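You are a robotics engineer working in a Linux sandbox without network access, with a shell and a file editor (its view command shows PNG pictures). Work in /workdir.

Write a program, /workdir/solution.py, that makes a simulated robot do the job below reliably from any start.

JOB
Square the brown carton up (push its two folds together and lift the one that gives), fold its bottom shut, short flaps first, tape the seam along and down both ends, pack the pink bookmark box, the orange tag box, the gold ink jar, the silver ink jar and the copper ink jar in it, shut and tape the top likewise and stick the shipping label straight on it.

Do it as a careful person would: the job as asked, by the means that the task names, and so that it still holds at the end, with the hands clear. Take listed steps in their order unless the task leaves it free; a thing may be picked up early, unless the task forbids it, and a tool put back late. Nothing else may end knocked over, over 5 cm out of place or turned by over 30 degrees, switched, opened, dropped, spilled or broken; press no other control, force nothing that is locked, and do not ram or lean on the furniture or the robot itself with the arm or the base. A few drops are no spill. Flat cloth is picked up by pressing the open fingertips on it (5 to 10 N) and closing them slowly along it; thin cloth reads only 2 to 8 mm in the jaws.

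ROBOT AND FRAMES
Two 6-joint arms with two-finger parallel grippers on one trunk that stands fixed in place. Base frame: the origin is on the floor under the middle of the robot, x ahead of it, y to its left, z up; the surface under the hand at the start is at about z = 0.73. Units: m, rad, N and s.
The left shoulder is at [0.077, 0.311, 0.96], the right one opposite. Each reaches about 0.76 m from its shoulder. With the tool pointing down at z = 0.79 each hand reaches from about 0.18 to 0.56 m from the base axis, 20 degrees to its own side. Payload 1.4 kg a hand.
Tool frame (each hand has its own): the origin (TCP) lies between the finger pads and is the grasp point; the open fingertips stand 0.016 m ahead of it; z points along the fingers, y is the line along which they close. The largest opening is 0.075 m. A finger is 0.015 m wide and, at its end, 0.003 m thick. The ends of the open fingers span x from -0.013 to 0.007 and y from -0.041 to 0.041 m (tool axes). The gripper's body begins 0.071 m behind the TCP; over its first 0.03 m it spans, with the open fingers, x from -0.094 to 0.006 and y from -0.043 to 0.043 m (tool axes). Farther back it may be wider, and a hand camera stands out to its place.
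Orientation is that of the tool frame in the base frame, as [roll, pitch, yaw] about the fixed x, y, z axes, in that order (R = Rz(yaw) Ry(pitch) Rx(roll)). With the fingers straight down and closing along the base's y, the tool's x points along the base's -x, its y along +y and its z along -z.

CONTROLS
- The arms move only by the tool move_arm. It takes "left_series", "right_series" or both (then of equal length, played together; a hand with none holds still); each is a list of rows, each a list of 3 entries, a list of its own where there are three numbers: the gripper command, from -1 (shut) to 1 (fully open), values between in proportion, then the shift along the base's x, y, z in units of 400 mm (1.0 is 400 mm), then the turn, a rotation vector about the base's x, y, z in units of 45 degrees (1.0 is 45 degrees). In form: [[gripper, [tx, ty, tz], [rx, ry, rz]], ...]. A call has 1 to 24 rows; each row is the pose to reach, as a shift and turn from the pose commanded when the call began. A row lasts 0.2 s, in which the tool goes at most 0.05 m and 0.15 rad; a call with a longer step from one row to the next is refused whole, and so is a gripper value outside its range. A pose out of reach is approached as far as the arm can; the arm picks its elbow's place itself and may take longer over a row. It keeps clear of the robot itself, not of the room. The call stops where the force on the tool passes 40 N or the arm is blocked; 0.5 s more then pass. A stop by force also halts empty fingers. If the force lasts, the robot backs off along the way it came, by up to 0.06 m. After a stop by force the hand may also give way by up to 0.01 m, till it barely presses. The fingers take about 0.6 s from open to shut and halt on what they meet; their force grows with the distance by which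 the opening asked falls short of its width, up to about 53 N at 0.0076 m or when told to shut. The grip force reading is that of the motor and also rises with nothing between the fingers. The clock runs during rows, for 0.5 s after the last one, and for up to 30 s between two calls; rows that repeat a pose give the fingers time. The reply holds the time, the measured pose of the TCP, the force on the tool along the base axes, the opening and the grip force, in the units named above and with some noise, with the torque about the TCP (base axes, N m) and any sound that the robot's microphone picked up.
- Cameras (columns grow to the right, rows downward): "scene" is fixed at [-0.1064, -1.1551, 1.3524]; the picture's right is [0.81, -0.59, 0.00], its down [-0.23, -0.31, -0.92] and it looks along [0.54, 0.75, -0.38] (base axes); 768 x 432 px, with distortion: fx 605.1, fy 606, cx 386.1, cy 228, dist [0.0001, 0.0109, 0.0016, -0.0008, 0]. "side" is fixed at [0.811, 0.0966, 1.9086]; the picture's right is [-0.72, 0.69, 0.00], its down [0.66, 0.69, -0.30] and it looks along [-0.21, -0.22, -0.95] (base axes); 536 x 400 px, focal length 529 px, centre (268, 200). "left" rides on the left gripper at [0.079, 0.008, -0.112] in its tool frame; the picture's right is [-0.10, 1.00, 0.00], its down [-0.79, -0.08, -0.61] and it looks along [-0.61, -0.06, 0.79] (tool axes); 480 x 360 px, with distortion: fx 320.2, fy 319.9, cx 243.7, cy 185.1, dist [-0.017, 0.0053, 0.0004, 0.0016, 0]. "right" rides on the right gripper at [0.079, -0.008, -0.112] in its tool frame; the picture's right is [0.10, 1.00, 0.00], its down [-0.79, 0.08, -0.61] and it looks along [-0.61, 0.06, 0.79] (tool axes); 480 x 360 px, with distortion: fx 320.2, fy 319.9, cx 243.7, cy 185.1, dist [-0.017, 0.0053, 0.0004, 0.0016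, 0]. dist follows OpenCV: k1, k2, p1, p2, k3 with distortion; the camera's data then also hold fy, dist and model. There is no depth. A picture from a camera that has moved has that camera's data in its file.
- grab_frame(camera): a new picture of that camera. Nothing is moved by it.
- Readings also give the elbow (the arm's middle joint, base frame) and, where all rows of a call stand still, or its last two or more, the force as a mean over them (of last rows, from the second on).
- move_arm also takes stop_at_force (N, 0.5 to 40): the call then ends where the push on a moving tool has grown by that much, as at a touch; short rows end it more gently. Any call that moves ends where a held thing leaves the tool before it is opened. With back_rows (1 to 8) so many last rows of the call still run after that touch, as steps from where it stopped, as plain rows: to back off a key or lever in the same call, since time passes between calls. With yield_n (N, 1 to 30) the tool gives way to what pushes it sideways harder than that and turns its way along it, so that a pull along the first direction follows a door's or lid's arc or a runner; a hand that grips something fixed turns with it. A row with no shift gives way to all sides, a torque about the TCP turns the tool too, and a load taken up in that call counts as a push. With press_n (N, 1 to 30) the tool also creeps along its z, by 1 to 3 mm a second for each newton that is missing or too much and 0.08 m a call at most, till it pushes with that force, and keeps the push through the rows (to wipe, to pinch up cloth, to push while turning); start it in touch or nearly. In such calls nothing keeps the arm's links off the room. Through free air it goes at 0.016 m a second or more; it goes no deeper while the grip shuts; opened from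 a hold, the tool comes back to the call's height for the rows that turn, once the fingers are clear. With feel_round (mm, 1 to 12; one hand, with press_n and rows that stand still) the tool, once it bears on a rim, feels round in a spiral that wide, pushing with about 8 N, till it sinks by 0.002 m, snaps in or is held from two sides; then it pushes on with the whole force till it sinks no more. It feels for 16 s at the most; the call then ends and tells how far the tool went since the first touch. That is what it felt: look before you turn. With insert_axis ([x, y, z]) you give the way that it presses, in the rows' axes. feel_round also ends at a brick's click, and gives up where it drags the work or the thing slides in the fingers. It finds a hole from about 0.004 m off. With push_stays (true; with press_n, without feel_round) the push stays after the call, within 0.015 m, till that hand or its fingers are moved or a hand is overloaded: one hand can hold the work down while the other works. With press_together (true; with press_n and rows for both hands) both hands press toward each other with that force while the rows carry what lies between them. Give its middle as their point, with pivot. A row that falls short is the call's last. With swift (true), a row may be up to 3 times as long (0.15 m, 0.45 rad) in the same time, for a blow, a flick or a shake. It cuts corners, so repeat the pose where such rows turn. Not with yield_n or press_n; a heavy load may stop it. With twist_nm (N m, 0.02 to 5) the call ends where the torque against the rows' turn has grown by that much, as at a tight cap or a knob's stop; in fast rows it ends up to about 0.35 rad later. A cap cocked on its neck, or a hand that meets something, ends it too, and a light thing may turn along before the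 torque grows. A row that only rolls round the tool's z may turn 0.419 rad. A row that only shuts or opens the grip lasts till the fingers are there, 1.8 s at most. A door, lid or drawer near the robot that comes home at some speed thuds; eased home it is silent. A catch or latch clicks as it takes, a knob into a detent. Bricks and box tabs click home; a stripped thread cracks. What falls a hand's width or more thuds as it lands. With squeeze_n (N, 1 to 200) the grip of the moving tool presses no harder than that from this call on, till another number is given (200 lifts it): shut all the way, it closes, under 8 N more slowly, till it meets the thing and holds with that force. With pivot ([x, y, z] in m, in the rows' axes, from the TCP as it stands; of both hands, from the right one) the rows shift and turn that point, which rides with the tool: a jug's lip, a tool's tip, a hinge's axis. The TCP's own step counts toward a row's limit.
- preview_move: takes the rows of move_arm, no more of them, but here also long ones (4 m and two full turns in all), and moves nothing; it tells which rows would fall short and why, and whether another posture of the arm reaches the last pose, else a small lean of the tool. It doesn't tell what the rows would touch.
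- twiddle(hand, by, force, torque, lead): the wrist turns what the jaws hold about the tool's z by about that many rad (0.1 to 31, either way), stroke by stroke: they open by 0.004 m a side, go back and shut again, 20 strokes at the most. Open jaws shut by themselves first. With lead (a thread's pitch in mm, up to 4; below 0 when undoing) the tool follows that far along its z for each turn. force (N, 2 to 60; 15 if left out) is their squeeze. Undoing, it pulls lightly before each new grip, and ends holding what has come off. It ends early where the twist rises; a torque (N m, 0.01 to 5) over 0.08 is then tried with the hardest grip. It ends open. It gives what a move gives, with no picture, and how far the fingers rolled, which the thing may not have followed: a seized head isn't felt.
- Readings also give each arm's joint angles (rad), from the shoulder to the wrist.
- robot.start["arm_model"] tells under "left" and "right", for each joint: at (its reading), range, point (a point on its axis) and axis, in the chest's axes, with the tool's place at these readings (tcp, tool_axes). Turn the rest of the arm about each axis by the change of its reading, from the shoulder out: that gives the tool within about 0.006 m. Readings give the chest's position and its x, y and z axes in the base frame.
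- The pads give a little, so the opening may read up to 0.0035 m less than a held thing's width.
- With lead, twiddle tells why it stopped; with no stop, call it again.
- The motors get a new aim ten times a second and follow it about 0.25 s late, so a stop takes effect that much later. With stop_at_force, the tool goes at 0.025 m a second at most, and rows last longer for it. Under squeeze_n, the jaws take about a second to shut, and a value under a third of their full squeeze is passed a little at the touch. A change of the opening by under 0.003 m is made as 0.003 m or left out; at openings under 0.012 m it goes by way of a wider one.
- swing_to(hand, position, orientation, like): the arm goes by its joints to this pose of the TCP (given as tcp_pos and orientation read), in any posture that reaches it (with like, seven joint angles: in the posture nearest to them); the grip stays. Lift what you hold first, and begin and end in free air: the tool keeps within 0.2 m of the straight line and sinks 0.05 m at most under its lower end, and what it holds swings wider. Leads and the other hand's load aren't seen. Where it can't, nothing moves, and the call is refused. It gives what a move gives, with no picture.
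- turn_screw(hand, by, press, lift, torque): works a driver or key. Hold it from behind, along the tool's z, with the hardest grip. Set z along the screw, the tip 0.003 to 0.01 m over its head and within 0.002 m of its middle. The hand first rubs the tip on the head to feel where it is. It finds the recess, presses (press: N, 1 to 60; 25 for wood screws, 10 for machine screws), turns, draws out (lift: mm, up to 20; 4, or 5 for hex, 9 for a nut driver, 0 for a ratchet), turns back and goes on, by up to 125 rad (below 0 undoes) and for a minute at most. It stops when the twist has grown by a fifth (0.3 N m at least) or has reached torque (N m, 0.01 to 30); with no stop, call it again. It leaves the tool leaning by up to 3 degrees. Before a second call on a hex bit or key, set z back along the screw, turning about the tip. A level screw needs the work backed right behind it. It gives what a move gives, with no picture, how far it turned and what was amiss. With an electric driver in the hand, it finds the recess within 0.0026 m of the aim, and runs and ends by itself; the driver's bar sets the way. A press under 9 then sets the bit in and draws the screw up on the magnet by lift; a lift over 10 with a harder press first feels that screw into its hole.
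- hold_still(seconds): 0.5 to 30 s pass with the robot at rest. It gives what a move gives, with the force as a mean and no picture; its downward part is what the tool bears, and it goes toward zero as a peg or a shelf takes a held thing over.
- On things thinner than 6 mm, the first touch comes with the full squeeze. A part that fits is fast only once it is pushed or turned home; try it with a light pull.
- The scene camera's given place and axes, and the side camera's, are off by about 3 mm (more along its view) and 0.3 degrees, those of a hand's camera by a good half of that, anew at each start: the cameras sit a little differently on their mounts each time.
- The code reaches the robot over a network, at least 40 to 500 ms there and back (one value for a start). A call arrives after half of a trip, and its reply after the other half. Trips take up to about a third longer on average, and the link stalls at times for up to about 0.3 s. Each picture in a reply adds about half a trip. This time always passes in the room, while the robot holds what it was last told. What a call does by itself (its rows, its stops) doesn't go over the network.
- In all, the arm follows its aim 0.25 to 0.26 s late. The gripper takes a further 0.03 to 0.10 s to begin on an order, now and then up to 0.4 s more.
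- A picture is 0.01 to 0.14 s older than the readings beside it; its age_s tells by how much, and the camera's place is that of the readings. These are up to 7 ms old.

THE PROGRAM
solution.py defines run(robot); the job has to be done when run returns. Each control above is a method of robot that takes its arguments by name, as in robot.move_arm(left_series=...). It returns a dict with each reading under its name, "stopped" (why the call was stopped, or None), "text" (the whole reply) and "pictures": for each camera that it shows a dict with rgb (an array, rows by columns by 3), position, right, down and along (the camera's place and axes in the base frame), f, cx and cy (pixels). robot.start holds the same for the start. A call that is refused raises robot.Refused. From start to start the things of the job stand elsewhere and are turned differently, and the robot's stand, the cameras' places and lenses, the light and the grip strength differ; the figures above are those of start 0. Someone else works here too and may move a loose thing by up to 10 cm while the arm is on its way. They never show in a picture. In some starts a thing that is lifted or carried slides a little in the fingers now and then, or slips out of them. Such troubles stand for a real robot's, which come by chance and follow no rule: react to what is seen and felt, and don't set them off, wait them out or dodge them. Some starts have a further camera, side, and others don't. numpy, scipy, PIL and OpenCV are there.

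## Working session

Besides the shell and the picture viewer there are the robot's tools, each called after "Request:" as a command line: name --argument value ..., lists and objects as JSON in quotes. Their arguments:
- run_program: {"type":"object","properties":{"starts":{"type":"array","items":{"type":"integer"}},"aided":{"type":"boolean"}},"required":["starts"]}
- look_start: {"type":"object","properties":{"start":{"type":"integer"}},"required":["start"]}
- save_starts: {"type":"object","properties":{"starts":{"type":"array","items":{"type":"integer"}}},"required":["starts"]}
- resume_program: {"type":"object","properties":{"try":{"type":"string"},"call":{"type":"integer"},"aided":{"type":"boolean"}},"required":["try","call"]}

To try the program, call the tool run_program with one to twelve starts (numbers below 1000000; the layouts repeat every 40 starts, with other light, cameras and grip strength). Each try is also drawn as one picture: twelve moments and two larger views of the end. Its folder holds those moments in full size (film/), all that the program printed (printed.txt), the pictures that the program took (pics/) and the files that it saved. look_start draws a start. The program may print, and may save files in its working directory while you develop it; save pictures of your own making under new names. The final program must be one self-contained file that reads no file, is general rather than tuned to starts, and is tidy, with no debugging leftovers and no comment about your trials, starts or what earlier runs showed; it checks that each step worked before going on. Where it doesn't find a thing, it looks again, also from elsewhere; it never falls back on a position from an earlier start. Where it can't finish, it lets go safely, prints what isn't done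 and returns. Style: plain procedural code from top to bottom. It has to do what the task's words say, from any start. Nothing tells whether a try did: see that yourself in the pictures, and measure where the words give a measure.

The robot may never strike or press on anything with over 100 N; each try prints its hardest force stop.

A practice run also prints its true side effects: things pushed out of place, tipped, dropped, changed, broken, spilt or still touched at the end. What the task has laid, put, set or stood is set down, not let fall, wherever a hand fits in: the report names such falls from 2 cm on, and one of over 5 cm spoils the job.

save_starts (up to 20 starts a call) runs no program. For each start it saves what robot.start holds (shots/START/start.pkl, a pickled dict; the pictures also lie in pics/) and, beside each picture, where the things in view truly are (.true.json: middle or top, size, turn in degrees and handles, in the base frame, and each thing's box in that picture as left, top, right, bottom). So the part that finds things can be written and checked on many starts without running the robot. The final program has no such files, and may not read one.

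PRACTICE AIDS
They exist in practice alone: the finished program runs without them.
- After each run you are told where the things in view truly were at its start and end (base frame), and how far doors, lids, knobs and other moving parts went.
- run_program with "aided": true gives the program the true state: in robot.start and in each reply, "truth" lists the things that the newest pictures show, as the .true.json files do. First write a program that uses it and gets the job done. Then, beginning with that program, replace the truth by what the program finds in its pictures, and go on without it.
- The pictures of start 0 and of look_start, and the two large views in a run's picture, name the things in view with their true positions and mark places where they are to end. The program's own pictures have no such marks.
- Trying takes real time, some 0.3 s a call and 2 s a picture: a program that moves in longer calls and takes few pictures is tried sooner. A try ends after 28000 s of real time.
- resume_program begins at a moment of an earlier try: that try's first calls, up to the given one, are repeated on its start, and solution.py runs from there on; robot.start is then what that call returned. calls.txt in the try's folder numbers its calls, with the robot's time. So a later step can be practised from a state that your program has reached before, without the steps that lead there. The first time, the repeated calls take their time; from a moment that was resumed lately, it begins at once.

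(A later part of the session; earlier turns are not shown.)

Request:
run_program --starts '[323,335,336,339,340,341,342,344,345,347,348,351]' --aided true

```text
start 323: the program ran to its end; ended at 1653 s after 864 calls; force stops 0; side effects: none; picture: runs/119_start323/film.png
truly, at the start (base frame, m): brown carton middle [0.407, -0.175, 0.732], turned -95.0 degrees; pink bookmark box middle [0.293, 0.115, 0.746], turned -91.0 degrees; brown carton inside top [0.363, -0.171, 0.808], turned -95.0 degrees; orange tag box middle [0.378, 0.114, 0.75], turned -91.0 degrees; gold ink jar middle [0.457, 0.178, 0.754], turned -91.0 degrees; silver ink jar middle [0.456, 0.114, 0.754], turned -91.0 degrees; copper ink jar middle [0.456, 0.05, 0.754], turned -91.0 degrees; shipping label middle [0.568, 0.048, 0.805], turned -95.0 degrees; brown carton left bottom flap middle [0.326, -0.132, 0.738], turned to 0.0 degrees (shut 90.0, open 0.0); order tray middle [0.373, 0.115, 0.735], turned -91.0 degrees; brown carton front bottom flap middle [0.319, -0.166, 0.732], turned to 0.0 degrees (shut 90.0, open 0.0); brown carton left wall middle [0.41, -0.14, 0.738], turned to 2.0 degrees (shut 90.0, open 0.0); brown carton back bottom flap middle [0.305, -0.316, 0.741], turned to 0.0 degrees (shut 90.0, open 0.0); brown carton left top flap middle [0.495, -0.148, 0.738], turned to 0.0 degrees (shut 90.0, open 0.0); brown carton back wall middle [0.393, -0.324, 0.741], turned to 178.0 degrees (shut 90.0, open 0.0); brown carton front top flap middle [0.496, -0.183, 0.732], turned to 0.0 degrees (shut 90.0, open 0.0)
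truly, at the end (base frame, m): brown carton middle [0.486, -0.155, 0.782], turned -48.0 degrees; pink bookmark box middle [0.471, -0.192, 0.749], turned 132.0 degrees; orange tag box middle [0.436, -0.255, 0.753], turned 132.0 degrees; gold ink jar middle [0.505, -0.248, 0.781], turned 65.0 degrees; silver ink jar middle [0.471, -0.21, 0.781], turned 56.0 degrees; copper ink jar middle [0.452, -0.274, 0.789], turned -176.0 degrees; shipping label middle [0.453, -0.191, 0.835], turned -138.0 degrees; brown carton back top flap middle [0.402, -0.234, 0.833], turned to 89.9 degrees (shut 90.0, open 0.0); brown carton right top flap middle [0.478, -0.263, 0.829], turned to 89.9 degrees (shut 90.0, open 0.0); brown carton back wall middle [0.373, -0.26, 0.782], turned to 91.2 degrees (shut 90.0, open 0.0); red tape gun middle [0.395, -0.587, 0.759], turned 13.0 degrees; brown carton right wall middle [0.504, -0.291, 0.782], turned to 88.8 degrees (shut 90.0, open 0.0); brown carton front top flap middle [0.457, -0.181, 0.833], turned to 90.2 degrees (shut 90.0, open 0.0); orange t-shirt middle [0.601, 0.353, 0.766], its own corners (two of the hem, then the upper outer ends) [[0.605, 0.274, 0.735], [0.597, 0.346, 0.735], [0.699, 0.403, 0.735], [0.524, 0.298, 0.735]], the middle of its top edge [0.623, 0.437, 0.739], 21% lying open; brown carton left top flap middle [0.381, -0.152, 0.828], turned to 91.6 degrees (shut 90.0, open 0.0); shirt basket middle [0.61, 0.35, 0.772], turned 0.0 degrees
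truly, parts that move: brown carton left bottom flap turns from 90 (shut) to 0 (open) degrees: 0 at the start, 0 to 91.8 on the way, 89.7 at the end; brown carton front bottom flap turns from 90 (shut) to 0 (open) degrees: 0 at the start, -4.2 to 90.3 on the way, 90 at the end; brown carton left wall turns from 90 (shut) to 0 (open) degrees: 2 at the start, 2 to 135 on the way, 88.8 at the end; brown carton back bottom flap turns from 90 (shut) to 0 (open) degrees: 0 at the start, -1.7 to 90.3 on the way, 90 at the end; brown carton left top flap turns from 90 (shut) to 0 (open) degrees: 0 at the start, -4.4 to 172 on the way, 91.6 at the end; brown carton back wall turns from 90 (shut) to 0 (open) degrees: 178 at the start, 45 to 178 on the way, 91.2 at the end; brown carton front top flap turns from 90 (shut) to 0 (open) degrees: 0 at the start, -2 to 90.3 on the way, 90.2 at the end; brown carton back top flap turns from 90 (shut) to 0 (open) degrees: 0 at the start, -1.9 to 90.2 on the way, 89.9 at the end
While packing the orange tag box: the orange tag box was moved.
The carton is packed, taped and labelled.

start 335: the program ran to its end; ended at 1888 s after 926 calls; force stops 0; side effects: none; picture: runs/119_start335/film.png
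truly, at the start (base frame, m): brown carton middle [0.342, -0.151, 0.732], turned -104.0 degrees; pink bookmark box middle [0.283, 0.087, 0.746], turned -88.0 degrees; brown carton inside top [0.299, -0.14, 0.808], turned -104.0 degrees; orange tag box middle [0.368, 0.089, 0.75], turned -88.0 degrees; gold ink jar middle [0.444, 0.155, 0.754], turned -88.0 degrees; silver ink jar middle [0.445, 0.091, 0.754], turned -88.0 degrees; copper ink jar middle [0.447, 0.027, 0.754], turned -88.0 degrees; shipping label middle [0.596, 0.038, 0.805], turned -91.0 degrees; order tray middle [0.363, 0.089, 0.735], turned -88.0 degrees; brown carton left wall middle [0.351, -0.117, 0.738], turned to 2.0 degrees (shut 90.0, open 0.0); brown carton left bottom flap middle [0.268, -0.096, 0.738], turned to 0.0 degrees (shut 90.0, open 0.0); brown carton front bottom flap middle [0.256, -0.13, 0.732], turned to 0.0 degrees (shut 90.0, open 0.0); brown carton left top flap middle [0.433, -0.137, 0.738], turned to 0.0 degrees (shut 90.0, open 0.0); brown carton front top flap middle [0.428, -0.172, 0.732], turned to 0.0 degrees (shut 90.0, open 0.0); brown carton back wall middle [0.306, -0.296, 0.741], turned to 178.0 degrees (shut 90.0, open 0.0); brown carton back bottom flap middle [0.22, -0.275, 0.741], turned to 0.0 degrees (shut 90.0, open 0.0)
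truly, at the end (base frame, m): brown carton middle [0.486, -0.156, 0.782], turned -51.0 degrees; shipping label middle [0.443, -0.192, 0.835], turned -142.0 degrees; brown carton back top flap middle [0.4, -0.233, 0.833], turned to 90.0 degrees (shut 90.0, open 0.0); brown carton right top flap middle [0.474, -0.264, 0.829], turned to 89.9 degrees (shut 90.0, open 0.0); brown carton back wall middle [0.371, -0.257, 0.782], turned to 92.0 degrees (shut 90.0, open 0.0); red tape gun middle [0.424, -0.567, 0.759], turned 0.0 degrees; brown carton right wall middle [0.499, -0.293, 0.782], turned to 88.0 degrees (shut 90.0, open 0.0); brown carton front top flap middle [0.457, -0.18, 0.833], turned to 90.2 degrees (shut 90.0, open 0.0); orange t-shirt middle [0.601, 0.353, 0.766], its own corners (two of the hem, then the upper outer ends) [[0.605, 0.274, 0.735], [0.597, 0.346, 0.735], [0.699, 0.402, 0.735], [0.524, 0.298, 0.735]], the middle of its top edge [0.624, 0.437, 0.739], 21% lying open; brown carton left top flap middle [0.383, -0.149, 0.827], turned to 92.7 degrees (shut 90.0, open 0.0); brown carton back bottom flap middle [0.4, -0.233, 0.732], turned to 90.0 degrees (shut 90.0, open 0.0); shirt basket middle [0.61, 0.35, 0.772], turned 0.0 degrees; order tray middle [0.364, 0.098, 0.735], turned -91.0 degrees; brown carton left wall middle [0.357, -0.12, 0.782], turned to 88.0 degrees (shut 90.0, open 0.0)
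truly, parts that move: brown carton left wall turns from 90 (shut) to 0 (open) degrees: 2 at the start, 2 to 135 on the way, 88 at the end; brown carton left bottom flap turns from 90 (shut) to 0 (open) degrees: 0 at the start, 0 to 95.6 on the way, 89.7 at the end; brown carton front bottom flap turns from 90 (shut) to 0 (open) degrees: 0 at the start, 0 to 90.3 on the way, 90 at the end; brown carton left top flap turns from 90 (shut) to 0 (open) degrees: 0 at the start, -4.6 to 172 on the way, 92.7 at the end; brown carton front top flap turns from 90 (shut) to 0 (open) degrees: 0 at the start, 0 to 90.3 on the way, 90.2 at the end; brown carton back wall turns from 90 (shut) to 0 (open) degrees: 178 at the start, 45 to 178 on the way, 92 at the end; brown carton back bottom flap turns from 90 (shut) to 0 (open) degrees: 0 at the start, -4.8 to 90.3 on the way, 90 at the end; brown carton back top flap turns from 90 (shut) to 0 (open) degrees: 0 at the start, -3.7 to 90.2 on the way, 90 at the end
While shutting and taping the bottom: the tape gun has left the carton.
While packing the pink bookmark box: the pink bookmark box was moved.
The carton is packed, taped and labelled.

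start 336: the program ran to its end; ended at 2229 s after 1149 calls; force stops 0; side effects: none; picture: runs/119_start336/film.png
truly, at the start (base frame, m): brown carton middle [0.479, -0.11, 0.732], turned -77.0 degrees; pink bookmark box middle [0.437, 0.147, 0.746], turned -88.0 degrees; brown carton inside top [0.435, -0.12, 0.808], turned -77.0 degrees; orange tag box middle [0.522, 0.15, 0.75], turned -88.0 degrees; gold ink jar middle [0.597, 0.217, 0.754], turned -88.0 degrees; silver ink jar middle [0.6, 0.153, 0.754], turned -88.0 degrees; copper ink jar middle [0.603, 0.089, 0.754], turned -88.0 degrees; shipping label middle [0.744, 0.092, 0.805], turned -87.0 degrees; brown carton left bottom flap middle [0.388, -0.095, 0.738], turned to 0.0 degrees (shut 90.0, open 0.0); brown carton front bottom flap middle [0.392, -0.13, 0.732], turned to 0.0 degrees (shut 90.0, open 0.0); brown carton left wall middle [0.471, -0.076, 0.738], turned to 2.0 degrees (shut 90.0, open 0.0); brown carton back bottom flap middle [0.426, -0.276, 0.741], turned to 0.0 degrees (shut 90.0, open 0.0); brown carton back wall middle [0.512, -0.256, 0.741], turned to 178.0 degrees (shut 90.0, open 0.0); brown carton right bottom flap middle [0.437, -0.309, 0.734], turned to -0.0 degrees (shut 90.0, open 0.0); brown carton left top flap middle [0.554, -0.057, 0.738], turned to 0.0 degrees (shut 90.0, open 0.0); brown carton right wall middle [0.52, -0.291, 0.734], turned to 2.0 degrees (shut 90.0, open 0.0)
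truly, at the end (base frame, m): brown carton middle [0.513, -0.152, 0.782], turned -48.0 degrees; pink bookmark box middle [0.496, -0.192, 0.749], turned -49.0 degrees; brown carton inside top [0.456, -0.203, 0.738], turned -48.0 degrees; orange tag box middle [0.455, -0.247, 0.753], turned -55.0 degrees; gold ink jar middle [0.523, -0.239, 0.781], turned -126.0 degrees; silver ink jar middle [0.492, -0.202, 0.781], turned -135.0 degrees; copper ink jar middle [0.476, -0.267, 0.789], turned -145.0 degrees; shipping label middle [0.477, -0.188, 0.835], turned -140.0 degrees; brown carton back top flap middle [0.429, -0.231, 0.833], turned to 90.1 degrees (shut 90.0, open 0.0); brown carton back wall middle [0.4, -0.256, 0.782], turned to 91.1 degrees (shut 90.0, open 0.0); brown carton right top flap middle [0.505, -0.26, 0.829], turned to 89.9 degrees (shut 90.0, open 0.0); brown carton right wall middle [0.531, -0.288, 0.782], turned to 88.9 degrees (shut 90.0, open 0.0); brown carton front top flap middle [0.485, -0.178, 0.833], turned to 90.2 degrees (shut 90.0, open 0.0); brown carton left top flap middle [0.408, -0.149, 0.828], turned to 91.3 degrees (shut 90.0, open 0.0); brown carton back bottom flap middle [0.429, -0.231, 0.732], turned to 90.0 degrees (shut 90.0, open 0.0); red tape gun middle [0.58, -0.506, 0.759], turned 22.0 degrees
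truly, parts that move: brown carton left bottom flap turns from 90 (shut) to 0 (open) degrees: 0 at the start, -0.4 to 98.2 on the way, 89.7 at the end; brown carton front bottom flap turns from 90 (shut) to 0 (open) degrees: 0 at the start, -0.1 to 90.3 on the way, 90 at the end; brown carton left wall turns from 90 (shut) to 0 (open) degrees: 2 at the start, 2 to 135 on the way, 88.9 at the end; brown carton back bottom flap turns from 90 (shut) to 0 (open) degrees: 0 at the start, -1.7 to 90.3 on the way, 90 at the end; brown carton back wall turns from 90 (shut) to 0 (open) degrees: 178 at the start, 45 to 178 on the way, 91.1 at the end; brown carton right bottom flap turns from 90 (shut) to 0 (open) degrees: -0 at the start, -5.8 to 172 on the way, 89.7 at the end; brown carton left top flap turns from 90 (shut) to 0 (open) degrees: 0 at the start, -4.9 to 172 on the way, 91.3 at the end; brown carton right wall turns from 90 (shut) to 0 (open) degrees: 2 at the start, 2 to 135 on the way, 88.9 at the end
While squaring the carton up: the fold does not give.
While shutting and taping the bottom: the tape gun has left the carton.
While packing the orange tag box: the orange tag box was moved.
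While shutting and taping the top: the tape does not run down both ends.
The carton is packed, taped and labelled.

start 339: the program ran to its end; ended at 1957 s after 1018 calls; force stops 0; side effects: none; picture: runs/119_start339/film.png
truly, at the start (base frame, m): brown carton middle [0.46, -0.105, 0.732], turned -90.0 degrees; pink bookmark box middle [0.385, 0.155, 0.746], turned -90.0 degrees; brown carton inside top [0.415, -0.105, 0.808], turned -90.0 degrees; orange tag box middle [0.47, 0.155, 0.75], turned -90.0 degrees; gold ink jar middle [0.548, 0.219, 0.754], turned -90.0 degrees; silver ink jar middle [0.548, 0.155, 0.754], turned -90.0 degrees; copper ink jar middle [0.548, 0.091, 0.754], turned -90.0 degrees; shipping label middle [0.677, 0.09, 0.805], turned -90.0 degrees; brown carton left bottom flap middle [0.375, -0.07, 0.738], turned to 0.0 degrees (shut 90.0, open 0.0); brown carton front bottom flap middle [0.371, -0.105, 0.732], turned to 0.0 degrees (shut 90.0, open 0.0); brown carton left wall middle [0.46, -0.07, 0.738], turned to 2.0 degrees (shut 90.0, open 0.0); brown carton back bottom flap middle [0.371, -0.255, 0.741], turned to 0.0 degrees (shut 90.0, open 0.0); brown carton right bottom flap middle [0.375, -0.29, 0.734], turned to -0.0 degrees (shut 90.0, open 0.0); brown carton back wall middle [0.46, -0.255, 0.741], turned to 178.0 degrees (shut 90.0, open 0.0); brown carton left top flap middle [0.545, -0.07, 0.738], turned to 0.0 degrees (shut 90.0, open 0.0); brown carton right wall middle [0.46, -0.29, 0.734], turned to 2.0 degrees (shut 90.0, open 0.0)
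truly, at the end (base frame, m): brown carton middle [0.51, -0.151, 0.782], turned -49.0 degrees; pink bookmark box middle [0.491, -0.191, 0.749], turned 132.0 degrees; brown carton inside top [0.452, -0.201, 0.738], turned -49.0 degrees; orange tag box middle [0.452, -0.248, 0.753], turned 131.0 degrees; gold ink jar middle [0.521, -0.237, 0.781], turned -158.0 degrees; silver ink jar middle [0.488, -0.198, 0.781], turned -124.0 degrees; copper ink jar middle [0.474, -0.268, 0.789], turned -178.0 degrees; shipping label middle [0.472, -0.182, 0.835], turned -139.0 degrees; brown carton back top flap middle [0.423, -0.228, 0.833], turned to 90.0 degrees (shut 90.0, open 0.0); brown carton right top flap middle [0.5, -0.258, 0.829], turned to 89.9 degrees (shut 90.0, open 0.0); brown carton back wall middle [0.394, -0.253, 0.782], turned to 90.6 degrees (shut 90.0, open 0.0); brown carton right wall middle [0.525, -0.287, 0.782], turned to 89.4 degrees (shut 90.0, open 0.0); red tape gun middle [0.523, -0.506, 0.759], turned 10.0 degrees; brown carton front top flap middle [0.481, -0.176, 0.833], turned to 90.2 degrees (shut 90.0, open 0.0); brown carton left top flap middle [0.404, -0.146, 0.828], turned to 92.3 degrees (shut 90.0, open 0.0); brown carton back bottom flap middle [0.423, -0.228, 0.732], turned to 90.0 degrees (shut 90.0, open 0.0)
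truly, parts that move: brown carton left bottom flap turns from 90 (shut) to 0 (open) degrees: 0 at the start, -1.6 to 96.2 on the way, 89.7 at the end; brown carton front bottom flap turns from 90 (shut) to 0 (open) degrees: 0 at the start, -0.7 to 90.3 on the way, 90 at the end; brown carton left wall turns from 90 (shut) to 0 (open) degrees: 2 at the start, 2 to 135 on the way, 89.4 at the end; brown carton back bottom flap turns from 90 (shut) to 0 (open) degrees: 0 at the start, -4.1 to 90.3 on the way, 90 at the end; brown carton right bottom flap turns from 90 (shut) to 0 (open) degrees: -0 at the start, -1.6 to 172 on the way, 89.7 at the end; brown carton back wall turns from 90 (shut) to 0 (open) degrees: 178 at the start, 45 to 178 on the way, 90.6 at the end; brown carton left top flap turns from 90 (shut) to 0 (open) degrees: 0 at the start, -2.9 to 172 on the way, 92.3 at the end; brown carton right wall turns from 90 (shut) to 0 (open) degrees: 2 at the start, 2 to 135 on the way, 89.4 at the end
While packing the pink bookmark box: the pink bookmark box slipped from the fingers.
While packing the orange tag box: the right arm was stopped on its way.
While packing the orange tag box: the orange tag box was moved.
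The carton is packed, taped and labelled.

start 340: the program ran to its end; ended at 711 s after 352 calls; force stops 0; side effects: none; picture: runs/119_start340/film.png
truly, at the start (base frame, m): brown carton middle [0.397, -0.085, 0.732], turned -102.0 degrees; pink bookmark box middle [0.341, 0.164, 0.746], turned -91.0 degrees; brown carton inside top [0.354, -0.075, 0.808], turned -102.0 degrees; orange tag box middle [0.426, 0.163, 0.75], turned -91.0 degrees; gold ink jar middle [0.505, 0.226, 0.754], turned -91.0 degrees; silver ink jar middle [0.504, 0.162, 0.754], turned -91.0 degrees; copper ink jar middle [0.503, 0.098, 0.754], turned -91.0 degrees; shipping label middle [0.6, 0.093, 0.805], turned -100.0 degrees; brown carton left bottom flap middle [0.322, -0.032, 0.738], turned to 0.0 degrees (shut 90.0, open 0.0); brown carton front bottom flap middle [0.311, -0.066, 0.732], turned to 0.0 degrees (shut 90.0, open 0.0); order tray middle [0.421, 0.163, 0.735], turned -91.0 degrees; brown carton left wall middle [0.405, -0.05, 0.738], turned to 2.0 degrees (shut 90.0, open 0.0); brown carton back bottom flap middle [0.279, -0.212, 0.741], turned to 0.0 degrees (shut 90.0, open 0.0); brown carton back wall middle [0.365, -0.231, 0.741], turned to 178.0 degrees (shut 90.0, open 0.0); brown carton right bottom flap middle [0.275, -0.247, 0.734], turned to -0.0 degrees (shut 90.0, open 0.0); brown carton left top flap middle [0.488, -0.069, 0.738], turned to 0.0 degrees (shut 90.0, open 0.0)
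truly, at the end (base frame, m): brown carton middle [0.46, -0.119, 0.856], turned 136.0 degrees; pink bookmark box middle [0.341, 0.164, 0.746], turned -91.0 degrees; brown carton inside top [0.407, -0.174, 0.901], turned 136.0 degrees; orange tag box middle [0.426, 0.163, 0.75], turned -91.0 degrees; gold ink jar middle [0.505, 0.226, 0.754], turned -91.0 degrees; silver ink jar middle [0.504, 0.162, 0.754], turned -91.0 degrees; copper ink jar middle [0.503, 0.098, 0.754], turned -91.0 degrees; shipping label middle [0.6, 0.093, 0.805], turned -100.0 degrees; brown carton back bottom flap middle [0.37, -0.203, 0.93], turned to 52.7 degrees (shut 90.0, open 0.0); brown carton left bottom flap middle [0.459, -0.222, 0.904], turned to 88.7 degrees (shut 90.0, open 0.0); brown carton back wall middle [0.349, -0.224, 0.856], turned to 92.5 degrees (shut 90.0, open 0.0); brown carton left wall middle [0.485, -0.25, 0.856], turned to 87.5 degrees (shut 90.0, open 0.0); brown carton front bottom flap middle [0.439, -0.14, 0.93], turned to 52.8 degrees (shut 90.0, open 0.0); brown carton back top flap middle [0.349, -0.225, 0.768], turned to -0.3 degrees (shut 90.0, open 0.0); brown carton left top flap middle [0.485, -0.25, 0.772], turned to 0.0 degrees (shut 90.0, open 0.0); brown carton right bottom flap middle [0.351, -0.121, 0.902], turned to 92.1 degrees (shut 90.0, open 0.0)
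truly, parts that move: brown carton left bottom flap turns from 90 (shut) to 0 (open) degrees: 0 at the start, -1.7 to 96.2 on the way, 88.7 at the end; brown carton front bottom flap turns from 90 (shut) to 0 (open) degrees: 0 at the start, -1.2 to 90.3 on the way, 52.8 at the end; brown carton left wall turns from 90 (shut) to 0 (open) degrees: 2 at the start, 2 to 135 on the way, 87.5 at the end; brown carton back bottom flap turns from 90 (shut) to 0 (open) degrees: 0 at the start, -16.2 to 90 on the way, 52.7 at the end; brown carton back wall turns from 90 (shut) to 0 (open) degrees: 178 at the start, 45 to 178 on the way, 92.5 at the end; brown carton right bottom flap turns from 90 (shut) to 0 (open) degrees: -0 at the start, -5.3 to 172 on the way, 92.1 at the end; brown carton left top flap turns from 90 (shut) to 0 (open) degrees: 0 at the start, 0 to 0 on the way, 0 at the end; brown carton front top flap turns from 90 (shut) to 0 (open) degrees: 0 at the start, 0 to 2.3 on the way, 1.5 at the end
While shutting and taping the bottom: the right arm was stopped on its way.
While shutting and taping the bottom: the tape gun is out of reach.
While shutting and taping the bottom: the tape gun is out of reach.
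While shutting and taping the bottom: the tape gun is out of reach.
While shutting and taping the bottom: the tape gun is out of reach.
While shutting and taping the bottom: the tape gun is out of reach.
Not done: shutting and taping the bottom; turning the carton over; packing the pink bookmark box; packing the orange tag box; packing the gold ink jar; packing the silver ink jar; packing the copper ink jar; shutting and taping the top; taking the label; laying the label on; pressing the label on; putting the tape gun back.

start 341: the program ran to its end; ended at 608 s after 284 calls; force stops 0; side effects: none; picture: runs/119_start341/film.png
truly, at the start (base frame, m): brown carton middle [0.479, -0.189, 0.732], turned -91.0 degrees; pink bookmark box middle [0.395, 0.085, 0.746], turned -83.0 degrees; brown carton inside top [0.434, -0.188, 0.808], turned -91.0 degrees; orange tag box middle [0.48, 0.094, 0.75], turned -83.0 degrees; gold ink jar middle [0.55, 0.167, 0.754], turned -83.0 degrees; silver ink jar middle [0.557, 0.103, 0.754], turned -83.0 degrees; copper ink jar middle [0.564, 0.04, 0.754], turned -83.0 degrees; shipping label middle [0.669, 0.047, 0.805], turned -97.0 degrees; brown carton left bottom flap middle [0.395, -0.152, 0.738], turned to 0.0 degrees (shut 90.0, open 0.0); brown carton front bottom flap middle [0.39, -0.187, 0.732], turned to 0.0 degrees (shut 90.0, open 0.0); brown carton left wall middle [0.48, -0.154, 0.738], turned to 2.0 degrees (shut 90.0, open 0.0); brown carton back bottom flap middle [0.387, -0.337, 0.741], turned to 0.0 degrees (shut 90.0, open 0.0); brown carton left top flap middle [0.565, -0.155, 0.738], turned to 0.0 degrees (shut 90.0, open 0.0); brown carton right bottom flap middle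 [0.39, -0.372, 0.734], turned to -0.0 degrees (shut 90.0, open 0.0); brown carton back wall middle [0.476, -0.339, 0.741], turned to 178.0 degrees (shut 90.0, open 0.0); brown carton front top flap middle [0.568, -0.191, 0.732], turned to 0.0 degrees (shut 90.0, open 0.0)
truly, at the end (base frame, m): brown carton middle [0.497, -0.151, 0.856], turned 135.0 degrees; pink bookmark box middle [0.395, 0.085, 0.746], turned -83.0 degrees; brown carton inside top [0.443, -0.205, 0.901], turned 135.0 degrees; orange tag box middle [0.48, 0.094, 0.75], turned -83.0 degrees; gold ink jar middle [0.55, 0.167, 0.754], turned -83.0 degrees; silver ink jar middle [0.557, 0.103, 0.754], turned -83.0 degrees; copper ink jar middle [0.564, 0.04, 0.754], turned -83.0 degrees; shipping label middle [0.669, 0.047, 0.805], turned -97.0 degrees; brown carton back bottom flap middle [0.384, -0.256, 0.945], turned to -0.9 degrees (shut 90.0, open 0.0); brown carton back wall middle [0.385, -0.255, 0.856], turned to 92.7 degrees (shut 90.0, open 0.0); brown carton left bottom flap middle [0.52, -0.282, 0.941], turned to 0.7 degrees (shut 90.0, open 0.0); brown carton left wall middle [0.52, -0.282, 0.856], turned to 87.3 degrees (shut 90.0, open 0.0); red tape gun middle [0.421, -0.597, 0.759], turned 45.0 degrees; brown carton back top flap middle [0.385, -0.255, 0.768], turned to 0.8 degrees (shut 90.0, open 0.0); brown carton right bottom flap middle [0.386, -0.151, 0.915], turned to 72.8 degrees (shut 90.0, open 0.0); brown carton front bottom flap middle [0.497, -0.151, 0.945], turned to 0.2 degrees (shut 90.0, open 0.0)
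truly, parts that move: brown carton left bottom flap turns from 90 (shut) to 0 (open) degrees: 0 at the start, -1.1 to 10.7 on the way, 0.7 at the end; brown carton front bottom flap turns from 90 (shut) to 0 (open) degrees: 0 at the start, 0 to 0.2 on the way, 0.2 at the end; brown carton left wall turns from 90 (shut) to 0 (open) degrees: 2 at the start, 2 to 135 on the way, 87.3 at the end; brown carton back bottom flap turns from 90 (shut) to 0 (open) degrees: 0 at the start, -2 to 2.7 on the way, -0.9 at the end; brown carton left top flap turns from 90 (shut) to 0 (open) degrees: 0 at the start, 0 to 0 on the way, 0 at the end; brown carton right bottom flap turns from 90 (shut) to 0 (open) degrees: -0 at the start, -4.6 to 134.3 on the way, 72.8 at the end; brown carton back wall turns from 90 (shut) to 0 (open) degrees: 178 at the start, 45 to 178 on the way, 92.7 at the end; brown carton front top flap turns from 90 (shut) to 0 (open) degrees: 0 at the start, 0 to 1.7 on the way, 1.3 at the end
While shutting and taping the bottom: the flap does not fold.
While shutting and taping the bottom: the fingers missed the flap.
While shutting and taping the bottom: the fingers missed the flap.
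While shutting and taping the bottom: the fingers missed the flap.
While shutting and taping the bottom: the fingers missed the flap.
While shutting and taping the bottom: the fingers missed the flap.
Not done: shutting and taping the bottom; turning the carton over; packing the pink bookmark box; packing the orange tag box; packing the gold ink jar; packing the silver ink jar; packing the copper ink jar; shutting and taping the top; taking the label; laying the label on; pressing the label on; putting the tape gun back.

start 342: the program ran to its end; ended at 1717 s after 861 calls; force stops 0; side effects: none; picture: runs/119_start342/film.png
truly, at the start (base frame, m): brown carton middle [0.439, -0.134, 0.732], turned -79.0 degrees; pink bookmark box middle [0.345, 0.162, 0.746], turned -94.0 degrees; brown carton inside top [0.395, -0.143, 0.808], turned -79.0 degrees; orange tag box middle [0.429, 0.157, 0.75], turned -94.0 degrees; gold ink jar middle [0.511, 0.216, 0.754], turned -94.0 degrees; silver ink jar middle [0.507, 0.152, 0.754], turned -94.0 degrees; copper ink jar middle [0.503, 0.088, 0.754], turned -94.0 degrees; shipping label middle [0.617, 0.084, 0.805], turned -90.0 degrees; brown carton left bottom flap middle [0.348, -0.117, 0.738], turned to 0.0 degrees (shut 90.0, open 0.0); brown carton front bottom flap middle [0.352, -0.152, 0.732], turned to 0.0 degrees (shut 90.0, open 0.0); brown carton left wall middle [0.432, -0.1, 0.738], turned to 2.0 degrees (shut 90.0, open 0.0); brown carton back bottom flap middle [0.381, -0.299, 0.741], turned to 0.0 degrees (shut 90.0, open 0.0); brown carton back wall middle [0.469, -0.281, 0.741], turned to 178.0 degrees (shut 90.0, open 0.0); brown carton left top flap middle [0.515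, -0.083, 0.738], turned to 0.0 degrees (shut 90.0, open 0.0); brown carton front top flap middle [0.526, -0.117, 0.732], turned to 0.0 degrees (shut 90.0, open 0.0); brown carton right bottom flap middle [0.392, -0.333, 0.734], turned to -0.0 degrees (shut 90.0, open 0.0)
truly, at the end (base frame, m): pink bookmark box middle [0.469, -0.176, 0.749], turned -46.0 degrees; brown carton inside top [0.433, -0.198, 0.738], turned -45.0 degrees; orange tag box middle [0.439, -0.242, 0.753], turned -46.0 degrees; gold ink jar middle [0.502, -0.229, 0.781], turned -27.0 degrees; silver ink jar middle [0.466, -0.192, 0.781], turned 116.0 degrees; shipping label middle [0.45, -0.181, 0.835], turned -136.0 degrees; brown carton back top flap middle [0.404, -0.224, 0.833], turned to 90.0 degrees (shut 90.0, open 0.0); brown carton right top flap middle [0.484, -0.249, 0.829], turned to 89.9 degrees (shut 90.0, open 0.0); brown carton back wall middle [0.376, -0.25, 0.782], turned to 89.3 degrees (shut 90.0, open 0.0); red tape gun middle [0.471, -0.501, 0.759], turned 10.0 degrees; brown carton right wall middle [0.51, -0.277, 0.782], turned to 90.7 degrees (shut 90.0, open 0.0); brown carton front top flap middle [0.46, -0.171, 0.833], turned to 90.2 degrees (shut 90.0, open 0.0); brown carton left top flap middle [0.38, -0.145, 0.827], turned to 92.7 degrees (shut 90.0, open 0.0); brown carton back bottom flap middle [0.404, -0.224, 0.732], turned to 90.0 degrees (shut 90.0, open 0.0); order tray middle [0.424, 0.157, 0.735], turned -93.0 degrees; orange t-shirt middle [0.651, 0.403, 0.766], its own corners (two of the hem, then the upper outer ends) [[0.655, 0.324, 0.735], [0.647, 0.396, 0.735], [0.749, 0.452, 0.735], [0.574, 0.348, 0.735]], the middle of its top edge [0.674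, 0.487, 0.739], 21% lying open
truly, parts that move: brown carton left bottom flap turns from 90 (shut) to 0 (open) degrees: 0 at the start, -1.4 to 97.5 on the way, 89.7 at the end; brown carton front bottom flap turns from 90 (shut) to 0 (open) degrees: 0 at the start, -0.5 to 90.4 on the way, 90 at the end; brown carton left wall turns from 90 (shut) to 0 (open) degrees: 2 at the start, 2 to 135 on the way, 90.7 at the end; brown carton back bottom flap turns from 90 (shut) to 0 (open) degrees: 0 at the start, -18.2 to 90.2 on the way, 90 at the end; brown carton back wall turns from 90 (shut) to 0 (open) degrees: 178 at the start, 45 to 178 on the way, 89.3 at the end; brown carton left top flap turns from 90 (shut) to 0 (open) degrees: 0 at the start, -2.1 to 172 on the way, 92.7 at the end; brown carton front top flap turns from 90 (shut) to 0 (open) degrees: 0 at the start, -1.5 to 90.3 on the way, 90.2 at the end; brown carton right bottom flap turns from 90 (shut) to 0 (open) degrees: -0 at the start, -1 to 172 on the way, 89.7 at the end
The carton is packed, taped and labelled.

start 344: the program ran to its end; ended at 1800 s after 890 calls; force stops 0; side effects: none; picture: runs/119_start344/film.png
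truly, at the start (base frame, m): pink bookmark box middle [0.435, 0.105, 0.746], turned -90.0 degrees; brown carton inside top [0.456, -0.162, 0.808], turned -83.0 degrees; orange tag box middle [0.52, 0.105, 0.75], turned -90.0 degrees; gold ink jar middle [0.598, 0.169, 0.754], turned -90.0 degrees; silver ink jar middle [0.598, 0.105, 0.754], turned -90.0 degrees; copper ink jar middle [0.598, 0.041, 0.754], turned -90.0 degrees; shipping label middle [0.747, 0.03, 0.805], turned -69.0 degrees; brown carton left bottom flap middle [0.411, -0.133, 0.738], turned to 0.0 degrees (shut 90.0, open 0.0); brown carton front bottom flap middle [0.412, -0.168, 0.732], turned to 0.0 degrees (shut 90.0, open 0.0); brown carton left wall middle [0.495, -0.122, 0.738], turned to 2.0 degrees (shut 90.0, open 0.0); brown carton back bottom flap middle [0.431, -0.317, 0.741], turned to 0.0 degrees (shut 90.0, open 0.0); brown carton right bottom flap middle [0.439, -0.351, 0.734], turned to -0.0 degrees (shut 90.0, open 0.0); brown carton left top flap middle [0.58, -0.111, 0.738], turned to 0.0 degrees (shut 90.0, open 0.0); brown carton back wall middle [0.519, -0.305, 0.741], turned to 178.0 degrees (shut 90.0, open 0.0); brown carton front top flap middle [0.588, -0.145, 0.732], turned to 0.0 degrees (shut 90.0, open 0.0); order tray middle [0.515, 0.105, 0.735], turned -90.0 degrees
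truly, at the end (base frame, m): brown carton middle [0.507, -0.151, 0.782], turned -49.0 degrees; pink bookmark box middle [0.497, -0.192, 0.749], turned 131.0 degrees; brown carton inside top [0.449, -0.202, 0.738], turned -49.0 degrees; orange tag box middle [0.456, -0.249, 0.753], turned 131.0 degrees; gold ink jar middle [0.521, -0.239, 0.781], turned -175.0 degrees; silver ink jar middle [0.487, -0.201, 0.781], turned -168.0 degrees; copper ink jar middle [0.47, -0.269, 0.789], turned -147.0 degrees; shipping label middle [0.469, -0.182, 0.835], turned -139.0 degrees; brown carton back top flap middle [0.419, -0.227, 0.833], turned to 90.0 degrees (shut 90.0, open 0.0); brown carton right top flap middle [0.497, -0.257, 0.829], turned to 89.8 degrees (shut 90.0, open 0.0); brown carton back wall middle [0.39, -0.252, 0.782], turned to 89.8 degrees (shut 90.0, open 0.0); brown carton right wall middle [0.522, -0.286, 0.782], turned to 90.2 degrees (shut 90.0, open 0.0); brown carton front top flap middle [0.478, -0.177, 0.833], turned to 90.1 degrees (shut 90.0, open 0.0); brown carton left top flap middle [0.4, -0.146, 0.827], turned to 92.8 degrees (shut 90.0, open 0.0); brown carton back bottom flap middle [0.419, -0.227, 0.732], turned to 90.0 degrees (shut 90.0, open 0.0); red tape gun middle [0.535, -0.59, 0.759], turned 9.0 degrees
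truly, parts that move: brown carton left bottom flap turns from 90 (shut) to 0 (open) degrees: 0 at the start, -1.4 to 93.6 on the way, 89.7 at the end; brown carton front bottom flap turns from 90 (shut) to 0 (open) degrees: 0 at the start, -0.3 to 90.3 on the way, 90 at the end; brown carton left wall turns from 90 (shut) to 0 (open) degrees: 2 at the start, 2 to 135 on the way, 90.2 at the end; brown carton back bottom flap turns from 90 (shut) to 0 (open) degrees: 0 at the start, -4.4 to 90.3 on the way, 90 at the end; brown carton right bottom flap turns from 90 (shut) to 0 (open) degrees: -0 at the start, -4.4 to 172 on the way, 89.7 at the end; brown carton left top flap turns from 90 (shut) to 0 (open) degrees: 0 at the start, -3.4 to 172 on the way, 92.8 at the end; brown carton back wall turns from 90 (shut) to 0 (open) degrees: 178 at the start, 45 to 178 on the way, 89.8 at the end; brown carton front top flap turns from 90 (shut) to 0 (open) degrees: 0 at the start, -0.2 to 90.3 on the way, 90.1 at the end
The carton is packed, taped and labelled.

start 345: the program ran to its end; ended at 1625 s after 863 calls; force stops 0; side effects: none; picture: runs/119_start345/film.png
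truly, at the start (base frame, m): brown carton middle [0.446, -0.14, 0.732], turned -101.0 degrees; pink bookmark box middle [0.385, 0.161, 0.746], turned -98.0 degrees; brown carton inside top [0.402, -0.132, 0.808], turned -101.0 degrees; orange tag box middle [0.469, 0.149, 0.75], turned -98.0 degrees; gold ink jar middle [0.556, 0.202, 0.754], turned -98.0 degrees; silver ink jar middle [0.546, 0.138, 0.754], turned -98.0 degrees; copper ink jar middle [0.537, 0.075, 0.754], turned -98.0 degrees; shipping label middle [0.674, 0.084, 0.805], turned -84.0 degrees; brown carton left bottom flap middle [0.369, -0.09, 0.738], turned to 0.0 degrees (shut 90.0, open 0.0); brown carton front bottom flap middle [0.359, -0.124, 0.732], turned to 0.0 degrees (shut 90.0, open 0.0); brown carton left wall middle [0.452, -0.105, 0.738], turned to 2.0 degrees (shut 90.0, open 0.0); brown carton back bottom flap middle [0.331, -0.271, 0.741], turned to 0.0 degrees (shut 90.0, open 0.0); brown carton left top flap middle [0.536, -0.121, 0.738], turned to 0.0 degrees (shut 90.0, open 0.0); brown carton back wall middle [0.419, -0.287, 0.741], turned to 178.0 degrees (shut 90.0, open 0.0); brown carton right bottom flap middle [0.329, -0.306, 0.734], turned to -0.0 degrees (shut 90.0, open 0.0); brown carton front top flap middle [0.533, -0.156, 0.732], turned to 0.0 degrees (shut 90.0, open 0.0)
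truly, at the end (base frame, m): brown carton middle [0.507, -0.142, 0.782], turned -48.0 degrees; pink bookmark box middle [0.495, -0.177, 0.749], turned -48.0 degrees; orange tag box middle [0.453, -0.237, 0.753], turned -48.0 degrees; gold ink jar middle [0.517, -0.225, 0.781], turned 73.0 degrees; silver ink jar middle [0.488, -0.189, 0.781], turned 77.0 degrees; copper ink jar middle [0.476, -0.254, 0.789], turned 161.0 degrees; shipping label middle [0.467, -0.171, 0.835], turned -137.0 degrees; brown carton back top flap middle [0.421, -0.22, 0.833], turned to 90.0 degrees (shut 90.0, open 0.0); brown carton right top flap middle [0.499, -0.249, 0.829], turned to 89.9 degrees (shut 90.0, open 0.0); brown carton back wall middle [0.393, -0.245, 0.782], turned to 90.4 degrees (shut 90.0, open 0.0); red tape gun middle [0.522, -0.495, 0.759], turned 23.0 degrees; brown carton right wall middle [0.524, -0.277, 0.782], turned to 89.6 degrees (shut 90.0, open 0.0); brown carton front top flap middle [0.479, -0.168, 0.833], turned to 90.2 degrees (shut 90.0, open 0.0); brown carton left top flap middle [0.401, -0.138, 0.828], turned to 92.0 degrees (shut 90.0, open 0.0); brown carton back bottom flap middle [0.421, -0.22, 0.732], turned to 90.0 degrees (shut 90.0, open 0.0); brown carton right bottom flap middle [0.499, -0.249, 0.735], turned to 89.7 degrees (shut 90.0, open 0.0)
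truly, parts that move: brown carton left bottom flap turns from 90 (shut) to 0 (open) degrees: 0 at the start, -0.4 to 95.7 on the way, 89.8 at the end; brown carton front bottom flap turns from 90 (shut) to 0 (open) degrees: 0 at the start, 0 to 90.3 on the way, 90 at the end; brown carton left wall turns from 90 (shut) to 0 (open) degrees: 2 at the start, 2 to 135 on the way, 89.6 at the end; brown carton back bottom flap turns from 90 (shut) to 0 (open) degrees: 0 at the start, -5.1 to 90.2 on the way, 90 at the end; brown carton left top flap turns from 90 (shut) to 0 (open) degrees: 0 at the start, -4.1 to 172 on the way, 92 at the end; brown carton back wall turns from 90 (shut) to 0 (open) degrees: 178 at the start, 45 to 178 on the way, 90.4 at the end; brown carton right bottom flap turns from 90 (shut) to 0 (open) degrees: -0 at the start, -4.4 to 172 on the way, 89.7 at the end; brown carton front top flap turns from 90 (shut) to 0 (open) degrees: 0 at the start, -0.3 to 90.3 on the way, 90.2 at the end
The carton is packed, taped and labelled.

start 347: the program ran to its end; ended at 1975 s after 968 calls; force stops 0; side effects: none; picture: runs/119_start347/film.png
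truly, at the start (base frame, m): pink bookmark box middle [0.38, 0.106, 0.746], turned -89.0 degrees; brown carton inside top [0.362, -0.134, 0.808], turned -90.0 degrees; orange tag box middle [0.465, 0.107, 0.75], turned -89.0 degrees; gold ink jar middle [0.542, 0.172, 0.754], turned -89.0 degrees; silver ink jar middle [0.543, 0.108, 0.754], turned -89.0 degrees; copper ink jar middle [0.544, 0.044, 0.754], turned -89.0 degrees; shipping label middle [0.678, 0.043, 0.805], turned -90.0 degrees; brown carton front bottom flap middle [0.318, -0.134, 0.732], turned to 0.0 degrees (shut 90.0, open 0.0); brown carton left bottom flap middle [0.321, -0.099, 0.738], turned to 0.0 degrees (shut 90.0, open 0.0); brown carton left wall middle [0.406, -0.098, 0.738], turned to 2.0 degrees (shut 90.0, open 0.0); brown carton back bottom flap middle [0.318, -0.284, 0.741], turned to 0.0 degrees (shut 90.0, open 0.0); brown carton back wall middle [0.407, -0.284, 0.741], turned to 178.0 degrees (shut 90.0, open 0.0); brown carton right bottom flap middle [0.322, -0.319, 0.734], turned to -0.0 degrees (shut 90.0, open 0.0); brown carton right wall middle [0.407, -0.319, 0.734], turned to 2.0 degrees (shut 90.0, open 0.0); brown carton front top flap middle [0.495, -0.133, 0.732], turned to 0.0 degrees (shut 90.0, open 0.0); brown carton left top flap middle [0.491, -0.098, 0.738], turned to 0.0 degrees (shut 90.0, open 0.0)
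truly, at the end (base frame, m): brown carton middle [0.501, -0.148, 0.782], turned -45.0 degrees; pink bookmark box middle [0.484, -0.189, 0.749], turned 136.0 degrees; brown carton inside top [0.447, -0.202, 0.738], turned -45.0 degrees; orange tag box middle [0.45, -0.249, 0.753], turned -46.0 degrees; silver ink jar middle [0.483, -0.198, 0.781], turned 149.0 degrees; copper ink jar middle [0.47, -0.266, 0.789], turned -172.0 degrees; shipping label middle [0.468, -0.182, 0.835], turned -136.0 degrees; brown carton back top flap middle [0.422, -0.232, 0.833], turned to 90.0 degrees (shut 90.0, open 0.0); brown carton back wall middle [0.395, -0.259, 0.782], turned to 91.7 degrees (shut 90.0, open 0.0); brown carton right top flap middle [0.499, -0.256, 0.829], turned to 89.9 degrees (shut 90.0, open 0.0); brown carton right wall middle [0.527, -0.283, 0.782], turned to 88.3 degrees (shut 90.0, open 0.0); red tape gun middle [0.522, -0.553, 0.759], turned 6.0 degrees; brown carton front top flap middle [0.474, -0.175, 0.833], turned to 90.2 degrees (shut 90.0, open 0.0); brown carton left top flap middle [0.397, -0.15, 0.828], turned to 91.4 degrees (shut 90.0, open 0.0); brown carton back bottom flap middle [0.422, -0.232, 0.732], turned to 90.0 degrees (shut 90.0, open 0.0); brown carton right bottom flap middle [0.499, -0.256, 0.735], turned to 89.7 degrees (shut 90.0, open 0.0)
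truly, parts that move: brown carton front bottom flap turns from 90 (shut) to 0 (open) degrees: 0 at the start, 0 to 90.3 on the way, 90 at the end; brown carton left bottom flap turns from 90 (shut) to 0 (open) degrees: 0 at the start, -2.1 to 95 on the way, 89.7 at the end; brown carton left wall turns from 90 (shut) to 0 (open) degrees: 2 at the start, 2 to 135 on the way, 88.3 at the end; brown carton back bottom flap turns from 90 (shut) to 0 (open) degrees: 0 at the start, -2.1 to 90.3 on the way, 90 at the end; brown carton back wall turns from 90 (shut) to 0 (open) degrees: 178 at the start, 45 to 178 on the way, 91.7 at the end; brown carton right bottom flap turns from 90 (shut) to 0 (open) degrees: -0 at the start, -2.3 to 172 on the way, 89.7 at the end; brown carton right wall turns from 90 (shut) to 0 (open) degrees: 2 at the start, 2 to 135 on the way, 88.3 at the end; brown carton front top flap turns from 90 (shut) to 0 (open) degrees: 0 at the start, -2 to 90.3 on the way, 90.2 at the end
While shutting and taping the bottom: the right arm was stopped on its way.
While packing the pink bookmark box: the pink bookmark box slipped from the fingers.
While packing the orange tag box: the orange tag box slipped from the fingers.
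While packing the gold ink jar: the gold ink jar was moved.
While packing the silver ink jar: the silver ink jar slipped from the fingers.
The carton is packed, taped and labelled.

start 348: the program ran to its end; ended at 1398 s after 728 calls; force stops 0; side effects: none; picture: runs/119_start348/film.png
truly, at the start (base frame, m): pink bookmark box middle [0.286, 0.007, 0.746], turned -90.0 degrees; brown carton inside top [0.336, -0.251, 0.808], turned -86.0 degrees; orange tag box middle [0.371, 0.007, 0.75], turned -90.0 degrees; gold ink jar middle [0.449, 0.071, 0.754], turned -90.0 degrees; silver ink jar middle [0.449, 0.007, 0.754], turned -90.0 degrees; copper ink jar middle [0.449, -0.057, 0.754], turned -90.0 degrees; shipping label middle [0.56, -0.053, 0.805], turned -98.0 degrees; brown carton left wall middle [0.378, -0.213, 0.738], turned to 2.0 degrees (shut 90.0, open 0.0); brown carton front top flap middle [0.469, -0.242, 0.732], turned to 0.0 degrees (shut 90.0, open 0.0); brown carton left top flap middle [0.463, -0.207, 0.738], turned to 0.0 degrees (shut 90.0, open 0.0); brown carton back wall middle [0.391, -0.398, 0.741], turned to 178.0 degrees (shut 90.0, open 0.0); brown carton front bottom flap middle [0.292, -0.255, 0.732], turned to 0.0 degrees (shut 90.0, open 0.0); brown carton left bottom flap middle [0.293, -0.219, 0.738], turned to 0.0 degrees (shut 90.0, open 0.0); brown carton back top flap middle [0.48, -0.392, 0.741], turned to 0.0 degrees (shut 90.0, open 0.0); brown carton back bottom flap middle [0.303, -0.404, 0.741], turned to 0.0 degrees (shut 90.0, open 0.0); brown carton right wall middle [0.394, -0.433, 0.734], turned to 2.0 degrees (shut 90.0, open 0.0)
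truly, at the end (base frame, m): brown carton middle [0.507, -0.22, 0.856], turned 128.0 degrees; pink bookmark box middle [0.286, 0.007, 0.746], turned -90.0 degrees; brown carton inside top [0.447, -0.268, 0.901], turned 128.0 degrees; orange tag box middle [0.371, 0.007, 0.75], turned -90.0 degrees; gold ink jar middle [0.449, 0.071, 0.754], turned -90.0 degrees; silver ink jar middle [0.449, 0.007, 0.754], turned -90.0 degrees; copper ink jar middle [0.449, -0.057, 0.754], turned -90.0 degrees; shipping label middle [0.56, -0.053, 0.805], turned -98.0 degrees; brown carton back bottom flap middle [0.413, -0.288, 0.907], turned to 89.9 degrees (shut 90.0, open 0.0); brown carton back wall middle [0.383, -0.312, 0.856], turned to 92.1 degrees (shut 90.0, open 0.0); brown carton left bottom flap middle [0.492, -0.323, 0.903], turned to 89.8 degrees (shut 90.0, open 0.0); brown carton left wall middle [0.514, -0.354, 0.856], turned to 87.9 degrees (shut 90.0, open 0.0); brown carton front bottom flap middle [0.477, -0.244, 0.907], turned to 90.1 degrees (shut 90.0, open 0.0); brown carton right bottom flap middle [0.398, -0.209, 0.902], turned to 91.7 degrees (shut 90.0, open 0.0); brown carton back top flap middle [0.383, -0.311, 0.768], turned to 0.8 degrees (shut 90.0, open 0.0); brown carton left top flap middle [0.514, -0.354, 0.772], turned to 0.0 degrees (shut 90.0, open 0.0)
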